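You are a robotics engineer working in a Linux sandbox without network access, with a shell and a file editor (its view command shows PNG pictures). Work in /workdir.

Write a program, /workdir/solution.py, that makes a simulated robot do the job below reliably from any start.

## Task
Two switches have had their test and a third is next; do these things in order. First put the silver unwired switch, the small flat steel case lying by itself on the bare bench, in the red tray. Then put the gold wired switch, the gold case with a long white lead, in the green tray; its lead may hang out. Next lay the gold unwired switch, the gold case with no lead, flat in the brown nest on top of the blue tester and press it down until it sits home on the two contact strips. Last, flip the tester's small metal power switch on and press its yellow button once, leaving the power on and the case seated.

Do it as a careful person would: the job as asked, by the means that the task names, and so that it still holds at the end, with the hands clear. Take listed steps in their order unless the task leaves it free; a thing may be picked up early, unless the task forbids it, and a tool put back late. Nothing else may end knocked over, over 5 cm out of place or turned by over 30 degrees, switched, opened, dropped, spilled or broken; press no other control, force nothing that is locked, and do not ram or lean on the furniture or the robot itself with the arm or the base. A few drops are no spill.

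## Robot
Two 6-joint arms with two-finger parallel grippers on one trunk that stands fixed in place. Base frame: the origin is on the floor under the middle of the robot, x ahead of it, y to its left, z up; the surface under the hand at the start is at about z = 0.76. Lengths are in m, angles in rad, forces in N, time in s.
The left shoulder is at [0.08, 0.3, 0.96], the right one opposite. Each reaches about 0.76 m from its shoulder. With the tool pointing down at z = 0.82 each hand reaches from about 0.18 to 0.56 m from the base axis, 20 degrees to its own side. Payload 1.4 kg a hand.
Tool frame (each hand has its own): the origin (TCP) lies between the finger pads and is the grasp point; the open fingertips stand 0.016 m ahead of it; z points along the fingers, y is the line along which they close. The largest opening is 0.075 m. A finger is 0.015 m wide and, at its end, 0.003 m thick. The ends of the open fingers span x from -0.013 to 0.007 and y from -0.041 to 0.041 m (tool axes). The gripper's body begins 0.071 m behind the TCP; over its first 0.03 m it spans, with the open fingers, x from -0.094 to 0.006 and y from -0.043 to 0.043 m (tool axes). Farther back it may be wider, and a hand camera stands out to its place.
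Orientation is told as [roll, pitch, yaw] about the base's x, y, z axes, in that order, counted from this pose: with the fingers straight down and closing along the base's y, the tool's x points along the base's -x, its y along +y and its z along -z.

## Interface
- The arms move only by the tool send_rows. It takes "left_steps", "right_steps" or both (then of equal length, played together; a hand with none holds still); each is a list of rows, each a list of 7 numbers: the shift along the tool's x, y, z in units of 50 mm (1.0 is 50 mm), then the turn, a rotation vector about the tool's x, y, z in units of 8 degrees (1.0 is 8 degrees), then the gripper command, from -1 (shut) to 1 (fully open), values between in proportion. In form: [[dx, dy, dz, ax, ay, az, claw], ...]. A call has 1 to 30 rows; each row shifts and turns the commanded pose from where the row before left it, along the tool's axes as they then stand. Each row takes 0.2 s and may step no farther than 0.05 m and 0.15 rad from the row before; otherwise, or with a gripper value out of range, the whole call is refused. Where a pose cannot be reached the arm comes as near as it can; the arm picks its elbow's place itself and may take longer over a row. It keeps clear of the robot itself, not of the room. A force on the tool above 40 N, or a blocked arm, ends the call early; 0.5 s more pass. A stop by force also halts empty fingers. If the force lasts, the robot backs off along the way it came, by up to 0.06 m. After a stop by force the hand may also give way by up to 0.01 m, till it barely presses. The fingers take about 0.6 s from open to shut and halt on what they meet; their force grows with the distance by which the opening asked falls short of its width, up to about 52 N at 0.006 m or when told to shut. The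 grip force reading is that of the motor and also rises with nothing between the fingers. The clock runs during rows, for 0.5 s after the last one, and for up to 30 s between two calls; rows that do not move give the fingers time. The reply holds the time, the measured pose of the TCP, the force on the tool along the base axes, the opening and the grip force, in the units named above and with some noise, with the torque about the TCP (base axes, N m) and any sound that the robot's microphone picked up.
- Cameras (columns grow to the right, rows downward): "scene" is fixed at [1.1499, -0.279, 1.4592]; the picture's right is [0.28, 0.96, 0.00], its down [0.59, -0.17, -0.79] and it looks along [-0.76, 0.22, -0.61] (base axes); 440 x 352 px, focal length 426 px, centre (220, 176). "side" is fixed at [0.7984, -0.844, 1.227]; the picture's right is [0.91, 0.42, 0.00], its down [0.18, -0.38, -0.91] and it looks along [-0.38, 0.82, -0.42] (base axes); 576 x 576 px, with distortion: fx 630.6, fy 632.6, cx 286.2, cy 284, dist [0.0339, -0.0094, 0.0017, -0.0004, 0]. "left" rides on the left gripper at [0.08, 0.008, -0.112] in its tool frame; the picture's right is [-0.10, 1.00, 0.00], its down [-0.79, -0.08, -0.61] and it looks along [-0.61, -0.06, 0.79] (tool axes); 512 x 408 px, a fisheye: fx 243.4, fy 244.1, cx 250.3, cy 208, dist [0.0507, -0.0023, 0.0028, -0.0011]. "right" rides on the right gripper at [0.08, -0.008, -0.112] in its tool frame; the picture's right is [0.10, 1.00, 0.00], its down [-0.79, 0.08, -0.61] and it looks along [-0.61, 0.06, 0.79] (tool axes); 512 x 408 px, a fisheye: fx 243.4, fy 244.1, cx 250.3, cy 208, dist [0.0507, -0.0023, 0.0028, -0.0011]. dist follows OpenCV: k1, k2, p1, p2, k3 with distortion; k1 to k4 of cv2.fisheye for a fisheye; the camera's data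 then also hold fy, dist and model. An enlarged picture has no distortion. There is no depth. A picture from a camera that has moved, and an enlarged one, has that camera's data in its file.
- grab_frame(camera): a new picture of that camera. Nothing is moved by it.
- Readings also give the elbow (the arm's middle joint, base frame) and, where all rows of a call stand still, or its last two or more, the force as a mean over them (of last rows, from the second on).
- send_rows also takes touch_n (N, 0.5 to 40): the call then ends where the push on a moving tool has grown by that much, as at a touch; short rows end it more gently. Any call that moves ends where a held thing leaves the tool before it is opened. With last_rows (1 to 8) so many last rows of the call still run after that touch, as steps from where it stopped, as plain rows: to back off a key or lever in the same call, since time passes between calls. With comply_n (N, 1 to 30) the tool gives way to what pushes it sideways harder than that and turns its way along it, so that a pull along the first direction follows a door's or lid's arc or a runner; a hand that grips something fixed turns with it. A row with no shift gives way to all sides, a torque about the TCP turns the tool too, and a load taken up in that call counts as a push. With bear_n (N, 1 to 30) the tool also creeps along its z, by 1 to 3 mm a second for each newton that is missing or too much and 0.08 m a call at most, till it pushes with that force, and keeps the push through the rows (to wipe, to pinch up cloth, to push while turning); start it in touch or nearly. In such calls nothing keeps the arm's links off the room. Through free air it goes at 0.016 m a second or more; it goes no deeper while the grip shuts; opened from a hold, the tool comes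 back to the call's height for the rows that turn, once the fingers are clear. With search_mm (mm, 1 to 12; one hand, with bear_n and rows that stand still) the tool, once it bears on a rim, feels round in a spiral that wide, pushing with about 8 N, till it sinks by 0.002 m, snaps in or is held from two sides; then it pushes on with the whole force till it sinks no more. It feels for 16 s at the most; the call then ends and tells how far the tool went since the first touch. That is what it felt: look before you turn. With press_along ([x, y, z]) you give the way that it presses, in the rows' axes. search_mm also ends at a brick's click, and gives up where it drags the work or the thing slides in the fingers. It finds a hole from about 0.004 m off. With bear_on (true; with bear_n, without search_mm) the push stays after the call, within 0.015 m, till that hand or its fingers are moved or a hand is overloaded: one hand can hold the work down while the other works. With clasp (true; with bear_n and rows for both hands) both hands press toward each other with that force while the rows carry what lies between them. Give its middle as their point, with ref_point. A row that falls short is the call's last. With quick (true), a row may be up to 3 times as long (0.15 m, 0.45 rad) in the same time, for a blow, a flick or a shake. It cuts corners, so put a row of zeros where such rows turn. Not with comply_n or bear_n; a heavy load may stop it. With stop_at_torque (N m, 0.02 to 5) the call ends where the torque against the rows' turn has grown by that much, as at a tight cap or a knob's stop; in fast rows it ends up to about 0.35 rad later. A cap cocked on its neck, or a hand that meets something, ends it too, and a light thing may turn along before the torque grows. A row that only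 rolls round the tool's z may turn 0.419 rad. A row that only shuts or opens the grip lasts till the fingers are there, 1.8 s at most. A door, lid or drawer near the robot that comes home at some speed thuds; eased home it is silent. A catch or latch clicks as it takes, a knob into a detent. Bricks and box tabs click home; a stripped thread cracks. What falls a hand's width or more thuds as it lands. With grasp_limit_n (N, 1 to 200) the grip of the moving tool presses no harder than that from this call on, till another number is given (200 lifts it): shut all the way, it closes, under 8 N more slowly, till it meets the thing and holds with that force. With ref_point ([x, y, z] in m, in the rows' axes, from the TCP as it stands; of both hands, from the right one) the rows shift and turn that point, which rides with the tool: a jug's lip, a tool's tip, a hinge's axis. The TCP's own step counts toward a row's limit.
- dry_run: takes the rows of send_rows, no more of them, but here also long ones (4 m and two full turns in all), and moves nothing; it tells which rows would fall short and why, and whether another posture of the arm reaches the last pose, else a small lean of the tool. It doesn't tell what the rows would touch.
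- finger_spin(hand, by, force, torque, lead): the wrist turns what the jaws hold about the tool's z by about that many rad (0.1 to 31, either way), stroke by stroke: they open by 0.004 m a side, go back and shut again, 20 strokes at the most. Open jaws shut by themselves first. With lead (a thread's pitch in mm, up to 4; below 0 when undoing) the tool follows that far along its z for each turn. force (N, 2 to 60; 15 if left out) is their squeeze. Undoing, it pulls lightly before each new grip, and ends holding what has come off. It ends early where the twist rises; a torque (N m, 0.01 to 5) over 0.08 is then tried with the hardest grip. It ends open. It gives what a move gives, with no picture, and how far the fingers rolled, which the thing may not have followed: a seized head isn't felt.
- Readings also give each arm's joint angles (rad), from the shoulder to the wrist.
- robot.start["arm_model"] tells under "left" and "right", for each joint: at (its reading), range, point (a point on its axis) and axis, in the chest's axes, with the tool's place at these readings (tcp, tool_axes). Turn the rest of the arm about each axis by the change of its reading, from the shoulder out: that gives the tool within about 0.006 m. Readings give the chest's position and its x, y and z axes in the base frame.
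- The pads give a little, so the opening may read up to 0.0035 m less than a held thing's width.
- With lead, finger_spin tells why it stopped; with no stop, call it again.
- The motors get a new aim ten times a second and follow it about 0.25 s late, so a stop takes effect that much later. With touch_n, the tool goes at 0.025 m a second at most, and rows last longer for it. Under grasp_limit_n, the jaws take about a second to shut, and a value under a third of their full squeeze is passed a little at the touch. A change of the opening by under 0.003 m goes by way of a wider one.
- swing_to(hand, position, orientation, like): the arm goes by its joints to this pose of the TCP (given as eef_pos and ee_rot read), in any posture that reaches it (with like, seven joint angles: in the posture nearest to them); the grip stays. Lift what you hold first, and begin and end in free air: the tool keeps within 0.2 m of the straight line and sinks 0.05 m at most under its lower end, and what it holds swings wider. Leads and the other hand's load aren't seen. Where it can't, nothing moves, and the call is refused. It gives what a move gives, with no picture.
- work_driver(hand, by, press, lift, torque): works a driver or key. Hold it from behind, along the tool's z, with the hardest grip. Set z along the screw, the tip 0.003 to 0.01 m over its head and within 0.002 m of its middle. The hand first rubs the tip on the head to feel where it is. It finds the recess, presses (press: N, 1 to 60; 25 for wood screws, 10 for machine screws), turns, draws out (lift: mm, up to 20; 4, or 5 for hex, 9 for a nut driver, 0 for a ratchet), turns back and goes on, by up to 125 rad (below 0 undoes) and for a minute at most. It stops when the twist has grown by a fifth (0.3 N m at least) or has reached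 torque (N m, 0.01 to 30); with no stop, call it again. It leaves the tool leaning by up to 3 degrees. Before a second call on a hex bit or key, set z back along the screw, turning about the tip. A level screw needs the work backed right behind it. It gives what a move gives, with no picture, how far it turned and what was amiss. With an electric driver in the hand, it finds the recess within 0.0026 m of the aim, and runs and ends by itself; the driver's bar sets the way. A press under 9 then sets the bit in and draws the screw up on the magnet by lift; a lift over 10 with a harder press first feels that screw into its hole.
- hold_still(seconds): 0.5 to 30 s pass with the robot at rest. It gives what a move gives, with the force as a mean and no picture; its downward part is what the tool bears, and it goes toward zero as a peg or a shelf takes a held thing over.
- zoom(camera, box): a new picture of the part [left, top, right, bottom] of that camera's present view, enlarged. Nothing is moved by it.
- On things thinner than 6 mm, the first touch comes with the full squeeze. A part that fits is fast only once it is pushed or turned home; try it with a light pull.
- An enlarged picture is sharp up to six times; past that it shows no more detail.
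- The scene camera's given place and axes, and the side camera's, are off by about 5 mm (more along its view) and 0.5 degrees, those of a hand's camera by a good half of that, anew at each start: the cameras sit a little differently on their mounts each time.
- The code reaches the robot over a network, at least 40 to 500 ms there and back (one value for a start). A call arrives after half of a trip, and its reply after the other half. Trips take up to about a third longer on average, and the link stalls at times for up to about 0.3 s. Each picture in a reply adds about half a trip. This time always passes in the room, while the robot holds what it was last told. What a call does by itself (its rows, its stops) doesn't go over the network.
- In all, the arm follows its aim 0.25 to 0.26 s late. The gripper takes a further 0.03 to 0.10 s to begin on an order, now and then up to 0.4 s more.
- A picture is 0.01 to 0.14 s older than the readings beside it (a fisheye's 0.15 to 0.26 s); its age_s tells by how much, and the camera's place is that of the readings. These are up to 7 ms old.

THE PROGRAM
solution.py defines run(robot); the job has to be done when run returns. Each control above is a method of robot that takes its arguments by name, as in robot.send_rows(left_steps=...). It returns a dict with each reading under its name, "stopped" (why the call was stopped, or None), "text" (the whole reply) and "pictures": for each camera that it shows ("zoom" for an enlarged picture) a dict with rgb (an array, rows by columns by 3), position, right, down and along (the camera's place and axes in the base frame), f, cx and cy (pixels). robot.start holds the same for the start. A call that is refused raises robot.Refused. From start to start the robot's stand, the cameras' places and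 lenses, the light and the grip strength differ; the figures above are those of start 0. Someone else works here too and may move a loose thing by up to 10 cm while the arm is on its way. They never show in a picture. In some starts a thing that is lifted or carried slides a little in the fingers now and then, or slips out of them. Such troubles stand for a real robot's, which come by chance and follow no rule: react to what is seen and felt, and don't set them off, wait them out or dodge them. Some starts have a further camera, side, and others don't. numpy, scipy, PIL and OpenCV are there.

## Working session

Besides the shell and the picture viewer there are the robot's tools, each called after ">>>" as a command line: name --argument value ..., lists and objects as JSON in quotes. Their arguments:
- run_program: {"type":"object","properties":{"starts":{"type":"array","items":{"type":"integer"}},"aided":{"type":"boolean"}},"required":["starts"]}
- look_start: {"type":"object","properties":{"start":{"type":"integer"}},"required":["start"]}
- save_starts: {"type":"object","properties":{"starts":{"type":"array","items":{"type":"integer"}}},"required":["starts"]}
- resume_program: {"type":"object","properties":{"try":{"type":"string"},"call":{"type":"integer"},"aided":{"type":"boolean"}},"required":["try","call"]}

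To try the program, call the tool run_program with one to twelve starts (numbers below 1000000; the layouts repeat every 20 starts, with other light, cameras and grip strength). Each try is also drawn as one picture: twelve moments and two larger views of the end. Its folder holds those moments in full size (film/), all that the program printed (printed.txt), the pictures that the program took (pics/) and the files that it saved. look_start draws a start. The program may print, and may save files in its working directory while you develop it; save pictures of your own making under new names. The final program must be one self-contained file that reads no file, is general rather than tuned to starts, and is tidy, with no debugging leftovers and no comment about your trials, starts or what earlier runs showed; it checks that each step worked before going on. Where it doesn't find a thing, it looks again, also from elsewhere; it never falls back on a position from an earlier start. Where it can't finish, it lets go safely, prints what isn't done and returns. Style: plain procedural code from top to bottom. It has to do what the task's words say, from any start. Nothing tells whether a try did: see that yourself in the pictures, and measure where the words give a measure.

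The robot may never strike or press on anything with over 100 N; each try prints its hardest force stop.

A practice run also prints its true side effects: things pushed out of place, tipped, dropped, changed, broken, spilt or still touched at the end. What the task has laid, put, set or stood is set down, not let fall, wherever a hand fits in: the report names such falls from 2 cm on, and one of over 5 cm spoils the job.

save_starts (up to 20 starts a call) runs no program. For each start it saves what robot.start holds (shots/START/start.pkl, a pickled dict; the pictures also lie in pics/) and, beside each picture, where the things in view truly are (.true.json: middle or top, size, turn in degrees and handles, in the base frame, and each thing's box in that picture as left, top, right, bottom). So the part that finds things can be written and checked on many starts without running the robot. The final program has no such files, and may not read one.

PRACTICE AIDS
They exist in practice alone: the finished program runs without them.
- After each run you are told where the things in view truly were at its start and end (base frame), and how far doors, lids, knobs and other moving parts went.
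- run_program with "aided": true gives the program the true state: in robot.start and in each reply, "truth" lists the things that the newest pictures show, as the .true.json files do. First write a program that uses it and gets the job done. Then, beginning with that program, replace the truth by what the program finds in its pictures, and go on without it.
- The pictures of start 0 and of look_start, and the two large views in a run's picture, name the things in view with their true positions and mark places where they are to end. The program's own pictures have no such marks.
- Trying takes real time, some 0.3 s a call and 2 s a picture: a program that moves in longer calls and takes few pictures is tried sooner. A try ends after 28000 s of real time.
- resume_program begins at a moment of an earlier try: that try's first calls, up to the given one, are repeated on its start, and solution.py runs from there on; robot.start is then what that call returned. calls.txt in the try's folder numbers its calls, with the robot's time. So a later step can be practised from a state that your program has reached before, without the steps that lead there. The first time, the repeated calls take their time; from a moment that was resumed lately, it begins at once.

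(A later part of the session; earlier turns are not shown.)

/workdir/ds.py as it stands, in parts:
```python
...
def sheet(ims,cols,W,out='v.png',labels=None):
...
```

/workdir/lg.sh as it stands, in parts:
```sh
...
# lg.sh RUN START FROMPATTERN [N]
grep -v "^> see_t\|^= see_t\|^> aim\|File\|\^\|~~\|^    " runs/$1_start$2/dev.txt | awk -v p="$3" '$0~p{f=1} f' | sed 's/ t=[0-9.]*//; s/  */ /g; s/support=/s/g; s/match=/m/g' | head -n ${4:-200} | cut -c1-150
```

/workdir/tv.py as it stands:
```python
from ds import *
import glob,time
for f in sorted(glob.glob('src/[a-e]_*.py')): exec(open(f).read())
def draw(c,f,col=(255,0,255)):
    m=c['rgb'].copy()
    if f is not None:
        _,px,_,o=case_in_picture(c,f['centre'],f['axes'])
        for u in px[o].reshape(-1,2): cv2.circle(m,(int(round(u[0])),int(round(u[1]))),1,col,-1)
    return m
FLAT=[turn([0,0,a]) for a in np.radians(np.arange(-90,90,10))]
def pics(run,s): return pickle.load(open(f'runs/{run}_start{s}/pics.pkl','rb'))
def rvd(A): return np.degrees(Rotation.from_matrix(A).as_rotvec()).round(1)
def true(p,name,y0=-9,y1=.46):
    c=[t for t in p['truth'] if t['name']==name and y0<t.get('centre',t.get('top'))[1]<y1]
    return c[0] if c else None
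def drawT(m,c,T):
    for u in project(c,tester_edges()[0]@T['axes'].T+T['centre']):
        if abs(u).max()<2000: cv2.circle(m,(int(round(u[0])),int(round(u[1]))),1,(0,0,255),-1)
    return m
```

```bash
cd /workdir && grep -v "^  [0-9]* [lr] t=" runs/017_start1/dev.txt | grep -A60 "> seat_in_nest" | sed 's/  */ /g' | cut -c1-140 | head -90
```

```text
> seat_in_nest
> find_tester
 175 grab_frame #46 unw[510, 330, 764] y-90 t0
= spot_tester None
 177 grab_frame #47 unw[510, 330, 764] y-90 t0
= spot_tester None
 179 grab_frame #48 unw[510, 330, 764] y-90 t0
= spot_tester <[660.7 331.2 843.1] [ 6.2 1. -6.5] support=0.92>
= take_as_level <[662. 318.9 832.9] [ 0. 0. -6.5] support=0.92>
= is_seated False
> take_gold_case
> find_case left gold False
 181 grab_frame #49 unw[510, 330, 764] y-90 t0
 182 zoom #50 unw[510, 330, 764] y-90 t0
= fit_case <[522.2 325.2 762.3] [-2.8 -2. -7.7] support=0.96 match=0.87>
= has_lead False
### BELIEF [-0.07, -0.06]
= find_case <[452.2 265.2 762.3] [-2.8 -2. -7.7] support=0.96 match=0.87>
> pick left gold <[452.2 265.2 762.3] [-2.8 -2. -7.7] support=0.96 match=0.87>
 184 zoom #51 unw[510, 330, 764] y-90 t0
= fit_case None
! pick the case is no longer where it was
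! take_gold_case the case is no longer where it was
! seat_in_nest the case is no longer where it was
> back_off left
> find_tester
 188 grab_frame #52 unw[510, 330, 764] y-90 t0
= spot_tester <[649.7 320.8 831.6] [-0. 1.2 -5.9] support=0.79>
= take_as_level <[652.2 320.8 834. ] [-0. 0. -5.9] support=0.79>
> seat_in_nest
= is_seated False
> take_gold_case
> find_case left gold False
 190 grab_frame #53 unw[510, 330, 764] y-90 t0
 191 zoom #54 unw[510, 330, 764] y-90 t0
= fit_case <[525.2 320.7 761.2] [-1.5 -1.8 -7.2] support=0.99 match=0.84>
= has_lead False
= find_case <[525.2 320.7 761.2] [-1.5 -1.8 -7.2] support=0.99 match=0.84>
> pick left gold <[525.2 320.7 761.2] [-1.5 -1.8 -7.2] support=0.99 match=0.84>
 193 zoom #55 unw[510, 330, 764] y-90 t0
= fit_case <[513.2 333.3 763.1] [ 0.6 1.8 -6.5] support=0.94 match=0.87>
= take_as_level <[515.8 332.3 762.8] [ 0. 0. -6.5] support=0.94 match=0.87>
 195 zoom #56 unw[510, 330, 764] y-90 t0
= fit_case <[513.5 331.1 761.9] [-0.4 -0.5 -6.8] support=0.90 match=0.90>
= take_as_level <[513. 331.5 761.9] [-0. -0. -6.8] support=0.90 match=0.90>
> lower_onto left [515.5 331.2 757.9]
 204 zoom #57 unw[510, 330, 764] y-90 t0
= fit_case <[511.6 329.2 761.8] [ 0.5 0.2 -6.9] support=0.90 match=0.83>
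> lay_in_nest
### SLIP ['g', 'lay_in_nest', 'go', None]
! lay_in_nest the case slipped out of the fingers
! seat_in_nest the case slipped out of the fingers
> back_off left
> find_tester
 213 grab_frame #58 unw[548, 351, 764] y-179 t0
= spot_tester <[654.4 317. 837.1] [-0.9 -1.2 -6.7] support=0.70>
= take_as_level <[652.4 318.7 834.7] [-0. -0. -6.7] support=0.70>
> seat_in_nest
 216 grab_frame #59 unw[548, 351, 764] y-179 t0
> see_on_tester [0. 0. 0.]
 217 zoom #60 unw[548, 351, 764] y-179 t0
 218 grab_frame #61 unw[548, 351, 764] y-179 t0
= fit_case None
= is_seated False
> take_gold_case
> find_case left gold False
 220 grab_frame #62 unw[548, 351, 764] y-179 t0
 221 zoom #63 unw[548, 351, 764] y-179 t0
= fit_case None
 222 zoom #64 unw[548, 351, 764] y-179 t0
= fit_case None
 224 grab_frame #65 unw[548, 351, 764] y-179 t0
 225 zoom #66 unw[548, 351, 764] y-179 t0
= fit_case <[569.1 354.5 765.5] [-2.9 1.2 82.8] support=0.89 match=0.84>
= has_lead False
= find_case <[569.1 354.5 765.5] [-2.9 1.2 82.8] support=0.89 match=0.84>
> pick left gold <[569.1 354.5 765.5] [-2.9 1.2 82.8] support=0.89 match=0.84>
 227 zoom #67 unw[548, 351, 764] y-179 t0
= fit_case <[549.1 355.4 762.4] [ 2.2 1.1 84.8] support=0.87 match=0.73>
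= take_as_level <[552.2 354.1 762.1] [ 0. 0. 84.8] support=0.87 match=0.73>
 229 zoom #68 unw[548, 351, 764] y-179 t0
= fit_case <[548.4 352.1 764.4] [ 1.7 2. 84.1] support=0.88 match=0.90>
= take_as_level <[550.6 352.1 764.5] [ 0. 0. 84.1] support=0.88 match=0.90>
> lower_onto left [553.1 351.9 760.5]
 238 zoom #69 unw[548, 351, 764] y-179 t0
= fit_case <[550.6 349. 761.6] [-0.8 -1.7 84.4] support=0.81 match=0.77>
> put_back left -0.8887
> set_down left [554.9 351.9 759.3]
> lower_onto left [554.9 351.9 759.3]
> find_case left gold False
```

```bash
cd /workdir && grep -v "^  [0-9]* [lr] t=" runs/017_start0/dev.txt | grep -A130 "### SLIP" | sed 's/  */ /g' | cut -c1-130 | head -130
```

```text
### SLIP ['s', 'bring_over_tray', 'go', None]
! bring_over_tray the case slipped out of the fingers
! put_in_tray the case slipped out of the fingers
> back_off right
> put_in_tray silver False red
> find_tray red [ 442.8 -142.7 760. ]
 39 grab_frame #12 unw[440, -150, 773] y-96 t90 wir[570, -340, 764] y-90 t0
= spot_tray <[ 424.7 -137.4 766.5] [0. 0. 0.2] whole=0.89>
= find_tray <[ 424.7 -137.4 766.5] [0. 0. 0.2] whole=0.89>
> find_case right silver False
 41 grab_frame #13 unw[440, -150, 773] y-96 t90 wir[570, -340, 764] y-90 t0
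 42 zoom #14 unw[440, -150, 773] y-96 t90 wir[570, -340, 764] y-90 t0
= fit_case <[ 463.6 -137.5 726.9] [ 2.9 16.9 -3.7] support=0.80 match=0.60>
= find_case <[ 463.6 -137.5 726.9] [ 2.9 16.9 -3.7] support=0.80 match=0.60>
> put_in_tray gold True green
> find_tray green None
 44 grab_frame #15 unw[440, -150, 773] y-96 t90 wir[570, -340, 764] y-90 t0
= spot_tray <[ 428.6 -392.2 766.5] [ 0. 0. -0.1] whole=0.50>
 46 grab_frame #16 unw[440, -150, 773] y-96 t90 wir[570, -340, 764] y-90 t0
 47 grab_frame #17 unw[440, -150, 773] y-96 t90 wir[570, -340, 764] y-90 t0
= spot_tray <[ 427.8 -404.7 766.5] [0. 0. 2.] whole=1.00>
= find_tray <[ 427.8 -404.7 766.5] [0. 0. 2.] whole=1.00>
> find_case right gold True
 49 grab_frame #18 unw[440, -150, 773] y-96 t90 wir[570, -340, 764] y-90 t0
 50 zoom #19 unw[440, -150, 773] y-96 t90 wir[570, -340, 764] y-90 t0
= fit_case <[ 575.9 -330.9 762.3] [ 3.4 -3.7 4.6] support=0.93 match=0.84>
= has_lead True
= find_case <[ 575.9 -330.9 762.3] [ 3.4 -3.7 4.6] support=0.93 match=0.84>
> pick right gold <[ 575.9 -330.9 762.3] [ 3.4 -3.7 4.6] support=0.93 match=0.84>
 52 zoom #20 unw[440, -150, 773] y-96 t90 wir[570, -340, 764] y-90 t0
= fit_case <[ 574.9 -342.5 768.9] [-0.7 3.3 1.8] support=0.91 match=0.83>
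= take_as_level <[ 579.1 -341.6 769.3] [-0. 0. 1.8] support=0.91 match=0.83>
 54 zoom #21 unw[440, -150, 773] y-96 t90 wir[570, -340, 764] y-90 t0
= fit_case <[ 577.3 -342.6 768.9] [ 0.5 -2. 2.3] support=0.97 match=0.91>
= take_as_level <[ 575.3 -343.1 768.9] [ 0. -0. 2.3] support=0.97 match=0.91>
> lower_onto right [ 577.8 -343. 764.9]
 64 zoom #22 unw[440, -150, 773] y-96 t90 wir[570, -340, 764] y-90 t0
= fit_case <[ 574.1 -343.3 768.9] [ 0.4 -0.1 2.6] support=0.86 match=0.88>
> bring_over_tray green <[ 427.8 -404.7 766.5] [0. 0. 2.] whole=1.00>
### SLIP ['w', 'bring_over_tray', 'go', None]
! bring_over_tray the case slipped out of the fingers
! put_in_tray the case slipped out of the fingers
> back_off right
> put_in_tray gold True green
> find_tray green [ 427.8 -404.7 766.5]
 74 grab_frame #23 unw[440, -150, 773] y-96 t90 wir[507, -360, 765] y-89 t5
= spot_tray <[ 432.7 -406.4 764.9] [0. 0. 2.4] whole=1.00>
= find_tray <[ 432.7 -406.4 764.9] [0. 0. 2.4] whole=1.00>
> find_case right gold True
 76 grab_frame #24 unw[440, -150, 773] y-96 t90 wir[507, -360, 765] y-89 t5
 77 zoom #25 unw[440, -150, 773] y-96 t90 wir[507, -360, 765] y-89 t5
= fit_case None
 78 zoom #26 unw[440, -150, 773] y-96 t90 wir[507, -360, 765] y-89 t5
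= fit_case None
 80 grab_frame #27 unw[440, -150, 773] y-96 t90 wir[507, -360, 765] y-89 t5
 81 zoom #28 unw[440, -150, 773] y-96 t90 wir[507, -360, 765] y-89 t5
= fit_case None
 83 grab_frame #29 unw[440, -150, 773] y-96 t90 wir[507, -360, 765] y-89 t5
 84 zoom #30 unw[440, -150, 773] y-96 t90 wir[507, -360, 765] y-89 t5
= fit_case None
 86 grab_frame #31 unw[440, -150, 773] y-96 t90 wir[507, -360, 765] y-89 t5
 87 zoom #32 unw[440, -150, 773] y-96 t90 wir[507, -360, 765] y-89 t5
= fit_case <[ 522.5 -364. 752.2] [2.7 0.8 4.1] support=0.78 match=0.73>
= has_lead False
 89 grab_frame #33 unw[440, -150, 773] y-96 t90 wir[507, -360, 765] y-89 t5
 90 zoom #34 unw[440, -150, 773] y-96 t90 wir[507, -360, 765] y-89 t5
= fit_case None
 92 grab_frame #35 unw[440, -150, 773] y-96 t90 wir[507, -360, 765] y-89 t5
 93 zoom #36 unw[440, -150, 773] y-96 t90 wir[507, -360, 765] y-89 t5
= fit_case None
 95 grab_frame #37 unw[440, -150, 773] y-96 t90 wir[507, -360, 765] y-89 t5
 96 zoom #38 unw[440, -150, 773] y-96 t90 wir[507, -360, 765] y-89 t5
= fit_case None
 98 grab_frame #39 unw[440, -150, 773] y-96 t90 wir[507, -360, 765] y-89 t5
 99 zoom #40 unw[440, -150, 773] y-96 t90 wir[507, -360, 765] y-89 t5
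= fit_case <[ 539.5 -407.7 709.2] [ -0.9 0.8 -88.7] support=0.68 match=0.57>
= has_lead False
 101 grab_frame #41 unw[440, -150, 773] y-96 t90 wir[507, -360, 765] y-89 t5
 102 zoom #42 unw[440, -150, 773] y-96 t90 wir[507, -360, 765] y-89 t5
= fit_case None
! find_case the case was not found
! put_in_tray the case was not found
> back_off right
> put_in_tray gold True green
> find_tray green [ 432.7 -406.4 764.9]
 104 grab_frame #43 unw[440, -150, 773] y-96 t90 wir[507, -360, 765] y-89 t5
= spot_tray <[ 432.1 -406.3 764.9] [0. 0. 2.1] whole=1.00>
= find_tray <[ 432.1 -406.3 764.9] [0. 0. 2.1] whole=1.00>
> find_case right gold True
 106 grab_frame #44 unw[440, -150, 773] y-96 t90 wir[507, -360, 765] y-89 t5
 107 zoom #45 unw[440, -150, 773] y-96 t90 wir[507, -360, 765] y-89 t5
= fit_case None
 108 zoom #46 unw[440, -150, 773] y-96 t90 wir[507, -360, 765] y-89 t5
= fit_case None
 110 grab_frame #47 unw[440, -150, 773] y-96 t90 wir[507, -360, 765] y-89 t5
 111 zoom #48 unw[440, -150, 773] y-96 t90 wir[507, -360, 765] y-89 t5
= fit_case None
 113 grab_frame #49 unw[440, -150, 773] y-96 t90 wir[507, -360, 765] y-89 t5
 114 zoom #50 unw[440, -150, 773] y-96 t90 wir[507, -360, 765] y-89 t5
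= fit_case None
 116 grab_frame #51 unw[440, -150, 773] y-96 t90 wir[507, -360, 765] y-89 t5
 117 zoom #52 unw[440, -150, 773] y-96 t90 wir[507, -360, 765] y-89 t5
= fit_case <[ 521.7 -364.8 755.1] [8.3 2.6 6.2] support=0.77 match=0.74>
= has_lead True
= find_case <[ 521.7 -364.8 755.1] [8.3 2.6 6.2] support=0.77 match=0.74>
> pick right gold <[ 521.7 -364.8 755.1] [8.3 2.6 6.2] support=0.77 match=0.74>
 119 zoom #53 unw[440, -150, 773] y-96 t90 wir[507, -360, 765] y-89 t5
= fit_case None
! pick the case is no longer where it was
! put_in_tray the case is no longer where it was
> back_off right
> put_in_tray gold True green
> find_tray green [ 432.1 -406.3 764.9]
 124 grab_frame #54 unw[440, -150, 773] y-96 t90 wir[507, -360, 765] y-89 t5
= spot_tray <[ 432.4 -406.5 764.9] [0. 0. 2.3] whole=0.94>
= find_tray <[ 432.4 -406.5 764.9] [0. 0. 2.3] whole=0.94>
> find_case right gold True
 126 grab_frame #55 unw[440, -150, 773] y-96 t90 wir[507, -360, 765] y-89 t5
 127 zoom #56 unw[440, -150, 773] y-96 t90 wir[507, -360, 765] y-89 t5
= fit_case None
 128 zoom #57 unw[440, -150, 773] y-96 t90 wir[507, -360, 765] y-89 t5
= fit_case None
 130 grab_frame #58 unw[440, -150, 773] y-96 t90 wir[507, -360, 765] y-89 t5
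 131 zoom #59 unw[440, -150, 773] y-96 t90 wir[507, -360, 765] y-89 t5
= fit_case None
 133 grab_frame #60 unw[440, -150, 773] y-96 t90 wir[507, -360, 765] y-89 t5
 134 zoom #61 unw[440, -150, 773] y-96 t90 wir[507, -360, 765] y-89 t5
= fit_case None
 136 grab_frame #62 unw[440, -150, 773] y-96 t90 wir[507, -360, 765] y-89 t5
 137 zoom #63 unw[440, -150, 773] y-96 t90 wir[507, -360, 765] y-89 t5
```

```bash
cd /workdir && grep -v "^  [0-9]* [lr] t=" runs/017_start1/dev.txt | grep -A70 "> put_back left" | sed 's/  */ /g' | cut -c1-120 | grep -v "^= take\|^> lower" | head -70; grep -n "unw\[" runs/017_start1/dev.txt | sed 's/.*#\([0-9]*\) /\1 /' | awk '{k=$2$3$4$5$6; if(k!=p) print; p=k}' | cut -c1-70
```

```text
> put_back left -0.8887
> set_down left [554.9 351.9 759.3]
> find_case left gold False
 259 grab_frame #70 unw[544, 360, 764] y137 t0
 260 zoom #71 unw[544, 360, 764] y137 t0
= fit_case <[564.6 356.7 760.9] [ 0.4 -1.1 39.5] support=0.71 match=0.84>
= has_lead False
= find_case <[564.6 356.7 760.9] [ 0.4 -1.1 39.5] support=0.71 match=0.84>
> pick left gold <[564.6 356.7 760.9] [ 0.4 -1.1 39.5] support=0.71 match=0.84>
 262 zoom #72 unw[544, 360, 764] y137 t0
= fit_case <[548.6 365.3 764.9] [ 3.6 -8.9 38.8] support=0.93 match=0.87>
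 265 zoom #73 unw[544, 360, 764] y137 t0
= fit_case <[541.5 358.5 763.6] [ 2.3 5.6 42.9] support=0.79 match=0.91>
 276 zoom #74 unw[544, 360, 764] y137 t0
= fit_case <[542.1 358.6 765.6] [-2. 0.7 41.6] support=0.85 match=0.84>
> lay_in_nest
 283 grab_frame #75 unw[642, 335, 869] y87 t5
> aim_at_nest []
 284 zoom #76 unw[642, 335, 869] y87 t5
= fit_held_case <[643.9 336.9 866.6] [ 2.5 4.5 -5.3] match=0.93>
 285 grab_frame #77 unw[642, 335, 869] y87 t5
= aim_at_nest [661.8 330.2 833.6]
> aim_at_nest [0.1342]
 291 zoom #78 unw[650, 331, 863] y87 t4
= fit_held_case <[651.5 332.4 861.3] [ 0.2 4.6 -5.7] match=0.93>
 292 grab_frame #79 unw[650, 331, 863] y87 t4
= aim_at_nest [662.5 330.8 832.6]
> aim_at_nest [0.1342 0.1339]
 295 zoom #80 unw[649, 332, 855] y87 t4
= fit_held_case <[664.9 331.4 848.3] [ 2.5 4.5 -5.7] match=0.91>
 296 grab_frame #81 unw[649, 332, 855] y87 t4
= aim_at_nest [662. 329.5 832.2]
> see_on_tester [0. 0. 0.]
 304 zoom #82 unw[651, 332, 834] y86 t0
 305 grab_frame #83 unw[651, 332, 834] y86 t0
= fit_case <[652.1 330.7 834.6] [ -1.4 -0.6 -10.6] support=0.80 match=0.85>
= see_on_tester <[-0.5 0.1 4. ] [-1.3 -0.3 -4.9] >
= is_seated True
> press_on [-0.5 0.1 8. ] 10
> come_down_on [1. 0.1 8. ] R[ -2.1 -41.2 -5.5] 0
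 307 grab_frame #84 unw[651, 332, 834] y86 t0
> press left 10
= press 9.2400
= press_on 9.2400
> see_on_tester [0. 0. 0.]
 324 zoom #85 unw[651, 332, 834] y86 t0
 325 grab_frame #86 unw[651, 332, 834] y86 t0
= fit_case <[652.4 330.2 834.4] [ -1.5 -0.8 -11.2] support=0.77 match=0.86>
= see_on_tester <[-0.1 0.1 4. ] [-1.5 -0.5 -5.5] >
= is_seated True
> switch_on
 327 grab_frame #87 unw[651, 332, 834] y86 t0
> display_shows_text
 328 zoom #88 unw[651, 332, 834] y86 t0
= display_shows_text False
> come_down_on [ -4. -125. 7.] R[ -3.4 -41.2 -9. ] 0.0200
 331 grab_frame #89 unw[651, 332, 834] y86 t0
 357 grab_frame #90 unw[651, 332, 834] y86 t0 switch=18.0
> display_shows_text
 358 zoom #91 unw[651, 332, 834] y86 t0 switch=18.0
= display_shows_text True
> push_button
> press_on [ -3. -72. 1.] 5
> come_down_on [ -1.5 -72. 1. ] R[ -2.2 -41.2 -5.7] 0
 360 grab_frame #92 unw[651, 332, 834] y86 t0 switch=18.0
0 unw[510, 330, 764] y-90 t0
2 unw[550, -130, 764] y-90 t0 wir[570, -240, 764] y-90 t0
16 unw[540, -135, 764] y-92 t0 wir[570, -240, 764] y-90 t0
22 unw[420, -49, 827] y-87 t0 wir[570, -240, 764] y-90 t0
23 unw[428, -51, 768] y-87 t0 wir[570, -240, 764] y-90 t0
46 unw[510, 330, 764] y-90 t0
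58 unw[548, 351, 764] y-179 t0
70 unw[544, 360, 764] y137 t0
75 unw[642, 335, 869] y87 t5
78 unw[650, 331, 863] y87 t4
80 unw[649, 332, 855] y87 t4
82 unw[651, 332, 834] y86 t0
93 unw[428, -51, 768] y-87 t0 wir[415, -306, 770] y-97 t13 switch=18.0
```

```bash
cd /workdir && for s in 0 1 2; do echo "start $s"; grep -B1 -A2 "### SLIP" runs/017_start$s/dev.txt | sed 's/  */ /g' | cut -c1-170|grep -v "^!\|^--"; done;  grep -n "unw\[" runs/017_start2/dev.txt | sed 's/.*#\([0-9]*\) /\1 /' | awk '{k=$2$3$4$5$6$7$8$9; if(k!=p) print; p=k}' | cut -c1-70; cat runs/013_start*/printed.txt | head; ls runs/017_start1
```

```text
start 0
 34 r t=46.0 p=[ 442.1 -142.6 847.9] r=[ -2.9 -32.9 1.7] F=[ 4. 1.5 -0.5] w=23.1 
### SLIP ['s', 'bring_over_tray', 'go', None]
 35 r t=48.1 p=[ 442.3 -143.1 847.8] r=[ -2.8 -33. 1.3] F=[ 2.4 0.8 -1.2] w=27.0 
 36 r t=50.6 p=[ 442.2 -142.8 847.8] r=[ -2.8 -33. 1.3] F=[ 1.9 0.7 -0.8] w=0.1 
 69 r t=92.2 p=[ 510. -368.6 847.5] r=[ -2.1 -30.5 1.9] F=[ 6.1 0. -1.1] w=22.9 
### SLIP ['w', 'bring_over_tray', 'go', None]
 70 r t=94.0 p=[ 509. -368.9 847.2] r=[ -1.9 -30.3 1.7] F=[ 1.8 0.1 -1.4] w=27.0 
 71 r t=96.3 p=[ 510. -369.2 848.3] r=[ -2. -30.6 1.8] F=[ 4.2 -0.4 -0.7] w=0.0 
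start 1
 43 r t=63.0 p=[ 545.8 -134.3 792.1] r=[ 2.5 -27.5 -3.1] F=[-0.8 -0.2 -3.5] w=23.0 
### SLIP ['s', 'bring_over_tray', 'rise', None]
 44 r t=64.5 p=[ 547.2 -132.8 794.5] r=[ 2.7 -28. -3.1] F=[ 4.2 1.5 -2.2] w=27.1 
 45 r t=67.0 p=[ 547.8 -132.5 795.2] r=[ 3.1 -28.1 -3.2] F=[ 4.3 1.9 -1.4] w=0.0 
 125 r t=179.6 p=[ 570. -238.6 816.9] r=[ 2.5 -27.1 -3.4] F=[ 2. 0.6 -2.8] w=23.0 
### SLIP ['w', 'bring_over_tray', 'rise', None]
 126 r t=181.0 p=[ 570.3 -238.9 818.6] r=[ 2.5 -26.9 -3.3] F=[-1.7 0.1 -2. ] w=27.0 
 127 r t=183.6 p=[ 570.4 -238.8 819.5] r=[ 2.6 -27.1 -3.4] F=[ 2.1 0.5 -1.7] w=0.0 
 209 l t=301.1 p=[622.2 324.7 896.1] r=[ 8. -38.4 -10.3] F=[-8.6 0.6 -1.1] w=22.9 
### SLIP ['g', 'lay_in_nest', 'go', None]
 210 l t=303.1 p=[622.1 324.2 895.8] r=[ 7.8 -38.3 -9.7] F=[-3.4 0.1 0.2] w=27.2 
 211 l t=306.1 p=[623. 323.3 895.9] r=[ 7.8 -38.5 -9.7] F=[-2.8 0.4 0.2] w=0.1 
start 2
 53 r t=60.2 p=[ 522.1 -241.9 810.2] r=[ -3. -21.2 4. ] F=[-0.4 0.1 -2.6] w=23.2 
### SLIP ['w', 'bring_over_tray', 'rise', None]
 54 r t=61.5 p=[ 522.3 -241.9 810.6] r=[ -2.9 -21.3 3.9] F=[ 1.5 0.6 -2.1] w=26.8 
 55 r t=63.7 p=[ 523.3 -241.1 812.9] r=[ -2.8 -21.5 3.8] F=[ 3.1 0.7 -1.4] w=0.6 
 133 l t=157.0 p=[572.1 331.9 891.1] r=[ -1.4 -35.7 -0.2] F=[-6.8 0.2 -0.5] w=23.2 
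### SLIP ['g', 'lay_in_nest', 'go', None]
 134 l t=158.8 p=[574.4 332.4 891.4] r=[ -1. -35.9 0. ] F=[-2.4 0.1 0.2] w=27.8 
 135 l t=160.9 p=[574.3 331.8 891.8] r=[ -1. -35.9 -0.1] F=[-2.5 0.1 -0.1] w=0.1 
0 unw[460, 330, 764] y-90 t0
2 unw[500, -130, 764] y-90 t0 wir[520, -240, 764] y-90 t0
23 unw[500, -130, 764] y-90 t0 wir[515, -236, 764] y-85 t0
29 unw[500, -130, 764] y-90 t0 wir[383, -296, 831] y-92 t1
30 unw[500, -130, 764] y-90 t0 wir[373, -305, 771] y-97 t17
32 unw[460, 330, 764] y-90 t0
42 unw[508, 333, 764] y-86 t180
57 unw[594, 336, 870] y-90 t178
60 unw[600, 331, 864] y-91 t179
62 unw[598, 331, 857] y-91 t179
64 unw[590, 332, 876] y-91 t178
66 unw[584, 333, 870] y-91 t179
68 unw[585, 334, 859] y-91 t179
70 unw[586, 334, 869] y-91 t179
72 unw[600, 331, 862] y-90 t178
74 unw[600, 331, 855] y-90 t178
76 unw[598, 331, 834] y-91 t180
79 unw[600, 331, 834] y-91 t180
84 unw[600, 331, 834] y-91 t180 switch=18.0
87 unw[500, -130, 764] y-90 t0 wir[373, -305, 771] y-97 t17 switch=18.
calls.txt
dev.txt
film
film.png
pics
pics.pkl
printed.txt
solution.py
```

```bash
cd /workdir && awk '/#22 /{f=1} f' runs/017_start1/dev.txt | head -26 | sed 's/ t=[0-9.]*//; s/  */ /g' | cut -c1-130; echo; awk '/#80 /{f=1} f' runs/017_start1/dev.txt | head -14 | sed 's/ t=[0-9.]*//; s/  */ /g' | cut -c1-130; grep -n "heard" runs/017_start*/dev.txt | sed 's/  */ /g' | cut -c1-200
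```

```text
 70 grab_frame #22 unw[420, -49, 827] y-87 t0 wir[570, -240, 764] y-90 t0
= spot_tray <[432.6 -45.3 761.3] [ 0. 0. -2.5] whole=0.53>
= bring_over_tray <[432.6 -45.3 761.3] [ 0. 0. -2.5] whole=0.53>
> set_down right [432.6 -45.3 764.3]
 71 r p=[430.7 -41.9 828.1] r=[ 4.8 -31.4 -2.2] F=[-0.2 0.4 2. ] w=23.1 
> lower_onto right [432.6 -45.3 764.3]
 72 r p=[428.2 -45.3 823.1] r=[ 4.6 -31.2 -2.2] F=[0.6 1. 1.9] w=23.1 
 73 r p=[428.6 -46.1 819.8] r=[ 4.7 -31.3 -2.3] F=[0.3 0.6 1.8] w=23.1 
 74 r p=[429. -45.2 816.9] r=[ 4.7 -31.4 -2.3] F=[-0.2 0.3 2. ] w=23.1 
 75 r p=[428.1 -46. 812.3] r=[ 4.7 -31.3 -2.3] F=[-0.2 0. 2.2] w=23.1 
 76 r p=[427.9 -45.5 808.7] r=[ 4.6 -31.3 -2.2] F=[-0.4 0.4 2.1] w=23.1 
 77 r p=[427.8 -45.5 804.5] r=[ 4.6 -31.3 -2.2] F=[-1.2 -0.9 1.8] w=23.1 
 78 r p=[428.6 -45.1 800.8] r=[ 4.7 -31.3 -2.2] F=[-0.6 -0.3 2.3] w=23.1 
 79 r p=[427.7 -45.3 796.5] r=[ 4.7 -31.3 -2.2] F=[-1. -0.6 2.3] w=23.1 
 80 r p=[427.9 -45. 793.2] r=[ 4.7 -31.3 -2.2] F=[0.1 0.2 2.2] w=23.1 
 81 r p=[427.8 -45.7 788.5] r=[ 4.7 -31.3 -2.3] F=[-0.6 -0.1 2.3] w=23.1 
 82 r p=[428.1 -45.4 784.5] r=[ 4.6 -31.3 -2.3] F=[-1.2 -0.6 2.1] w=23.1 
 83 r p=[429.2 -45.1 784.5] r=[ 4.8 -31.5 -2.3] F=[-1.8 -0.2 4.1] w=23.1 
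 84 r p=[430.2 -44.5 783.9] r=[ 5. -31.8 -2.4] F=[-0.9 -0.1 5.9] w=23.1 
 85 r p=[431.8 -43.4 783.9] r=[ 5.4 -32.4 -2.6] F=[-0.2 0.2 4.3] w=35.1 
 86 r p=[425.7 -48.2 835.4] r=[ 3.5 -30.4 -1.5] F=[ 0.2 0.4 -2.9] w=35.1 
 87 r p=[424.6 -48.6 860.2] r=[ 3.5 -30.5 -1.4] F=[-0.2 -0.7 -2.6] w=35.1 
 88 zoom #23 unw[428, -51, 768] y-87 t0 wir[570, -240, 764] y-90 t0
= fit_case <[428.2 -46.5 770.5] [0.2 0.1 0.9] support=0.91 match=0.90>
 89 grab_frame #24 unw[428, -51, 768] y-87 t0 wir[570, -240, 764] y-90 t0
= spot_tray <[434. -47.8 761.3] [ 0. 0. -2.6] whole=0.53>

 295 zoom #80 unw[649, 332, 855] y87 t4
= fit_held_case <[664.9 331.4 848.3] [ 2.5 4.5 -5.7] match=0.91>
 296 grab_frame #81 unw[649, 332, 855] y87 t4
= aim_at_nest [662. 329.5 832.2]
 297 l p=[655. 330.9 863.1] r=[ 9.9 -38.8 -11.1] F=[-0.3 -0.3 2.1] w=23.2 
 298 l p=[655.4 331. 860. ] r=[ 10. -39. -11.1] F=[ 0. -0.3 1.8] w=23.2 
 299 l p=[653.9 330.9 854.7] r=[ 9.9 -38.9 -11.1] F=[ 0.7 -0.2 2. ] w=23.2 
 300 l p=[654.9 330.5 851.4] r=[ 9.9 -38.9 -11.1] F=[-2.2 0.1 1.6] w=23.2 
 301 l p=[654.8 330.4 851.1] r=[ 9.9 -38.9 -11.1] F=[-2.5 -0.3 1.2] w=29.2 
 302 l p=[649.3 329.8 866.5] r=[ 9.3 -36.8 -10.8] F=[ 0.4 0.2 -2.8] w=29.2 
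 303 l p=[650.5 329.8 891.9] r=[ 9.5 -37.2 -10.9] F=[-1.6 0.2 -2.4] w=29.2 
> see_on_tester [0. 0. 0.]
 304 zoom #82 unw[651, 332, 834] y86 t0
 305 grab_frame #83 unw[651, 332, 834] y86 t0
runs/017_start1/dev.txt:572: 353 l t=502.8 p=[657.2 206.2 854.5] r=[ 9.7 -39.5 -14.7] F=[-15.8 3. 1.1] w=7.4 heard: click
runs/017_start1/dev.txt:598: 373 l t=529.7 p=[643.4 260.1 842. ] r=[ 9.6 -40.2 -10.9] F=[ 0.7 -0.7 5.3] w=0.3 heard: click
runs/017_start2/dev.txt:469: 289 l t=323.4 p=[605.4 211.2 850. ] r=[ -1.2 -35.4 -9.2] F=[-12.9 1.5 -0.9] w=7.7 heard: click
runs/017_start2/dev.txt:495: 309 l t=346.1 p=[591.6 262.7 836.6] r=[ -1.3 -35.7 -0.3] F=[-1.1 0.1 7.1] w=0.2 heard: click
```

```bash
cd /workdir && python3 - <<'E'
from tv import *
ims=[]
for s in '012':
    P=pics('017',s); ims.append(P[-1]['cam']['rgb'])
P=pics('017','0')
ims+= [P[i]['cam']['rgb'] for i in (14,24,31,32,53)]
sheet(ims,4,380,labels=['s0','s1','s2',14,24,31,32,53])
E
```

```text
(no output)
```

View /workdir/v.png

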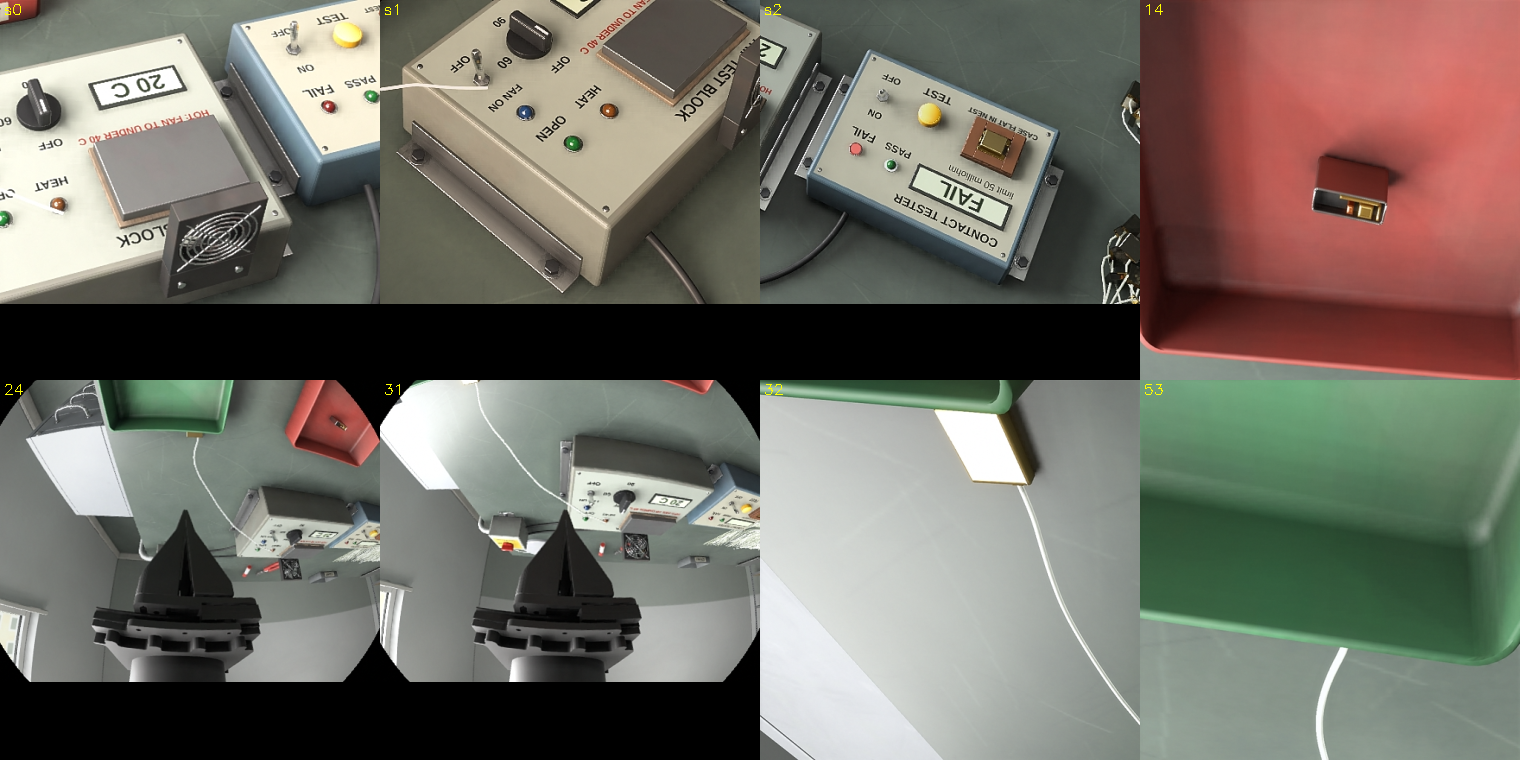

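```bash
cd /workdir && python3 - <<'E'
import re,glob,numpy as np
for d in sorted(glob.glob('runs/01[025]_start*')+glob.glob('runs/011_start*')):
    p=None; out=[]
    for l in open(d+'/dev.txt'):
        m=re.search(r' ([lr]) t=\S+ p=\[(.*?)\] r=\[(.*?)\].*w=(\S+)',l)
        if m: p=np.array(m[2].split(),float); w=float(m[4]); h=m[1]
        if 'zoom' in l and p is not None and h=='l' and 15<w<26:
            m=re.search(r'unw\[(.*?)\] y(\S+) t(\d+)',l)
            if m:
                c=np.array(m[1].split(','),float)
                if c[2]>840: out.append(f"{(c-p).round().astype(int).tolist()}t{m[3]}".replace(' ',''))
    print(d[5:],*out[:6])
E
```

```text
010_start1
010_start2
010_start6
011_start2 [-1,0,-6]t1 [-1,-1,-7]t1 [-1,-2,-7]t1
011_start6 [1,-2,-11]t2 [1,-3,-11]t2 [1,-2,-11]t2
012_start0 [1,1,-21]t3 [1,0,-21]t4 [0,0,-22]t4
012_start10 [2,4,-26]t2 [1,1,-25]t2 [2,1,-25]t2
012_start12 [-2,-3,-14]t2 [-2,-3,-15]t2 [-2,-2,-15]t2
012_start15 [-1,-2,-13]t1 [1,1,-13]t6 [1,2,-13]t7 [1,1,-14]t5 [0,-1,-13]t4 [1,1,-13]t4
012_start17 [2,-1,-18]t4 [2,-2,-18]t4 [2,-1,-19]t4
012_start18 [1,-1,-16]t3 [1,-2,-16]t3 [1,0,-17]t3
012_start19 [-2,0,-16]t1 [-1,1,-16]t4 [-1,1,-15]t5
012_start6 [0,-2,-10]t2 [0,-2,-10]t2 [-1,-3,-10]t2
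015_start20 [0,0,-22]t3 [0,1,-22]t2 [-1,1,-22]t2 [0,2,-22]t1 [0,2,-22]t4 [0,2,-22]t4
015_start21 [0,3,-11]t2 [0,0,-12]t3 [1,0,-11]t3
015_start22 [0,0,-7]t1 [0,-3,-7]t1 [1,-2,-6]t1
015_start23 [-1,-1,-18]t2 [-1,-1,-19]t2 [-1,0,-18]t2
015_start24 [2,2,-15]t4 [1,-2,-16]t5 [1,-1,-15]t4
015_start25 [1,0,-7]t0 [1,1,-5]t4 [2,2,-5]t5
015_start26 [0,-2,-11]t3 [0,-2,-10]t3 [0,-2,-11]t3
015_start27 [-4,1,-8]t3 [-3,-2,-8]t4 [-4,-2,-8]t4
```

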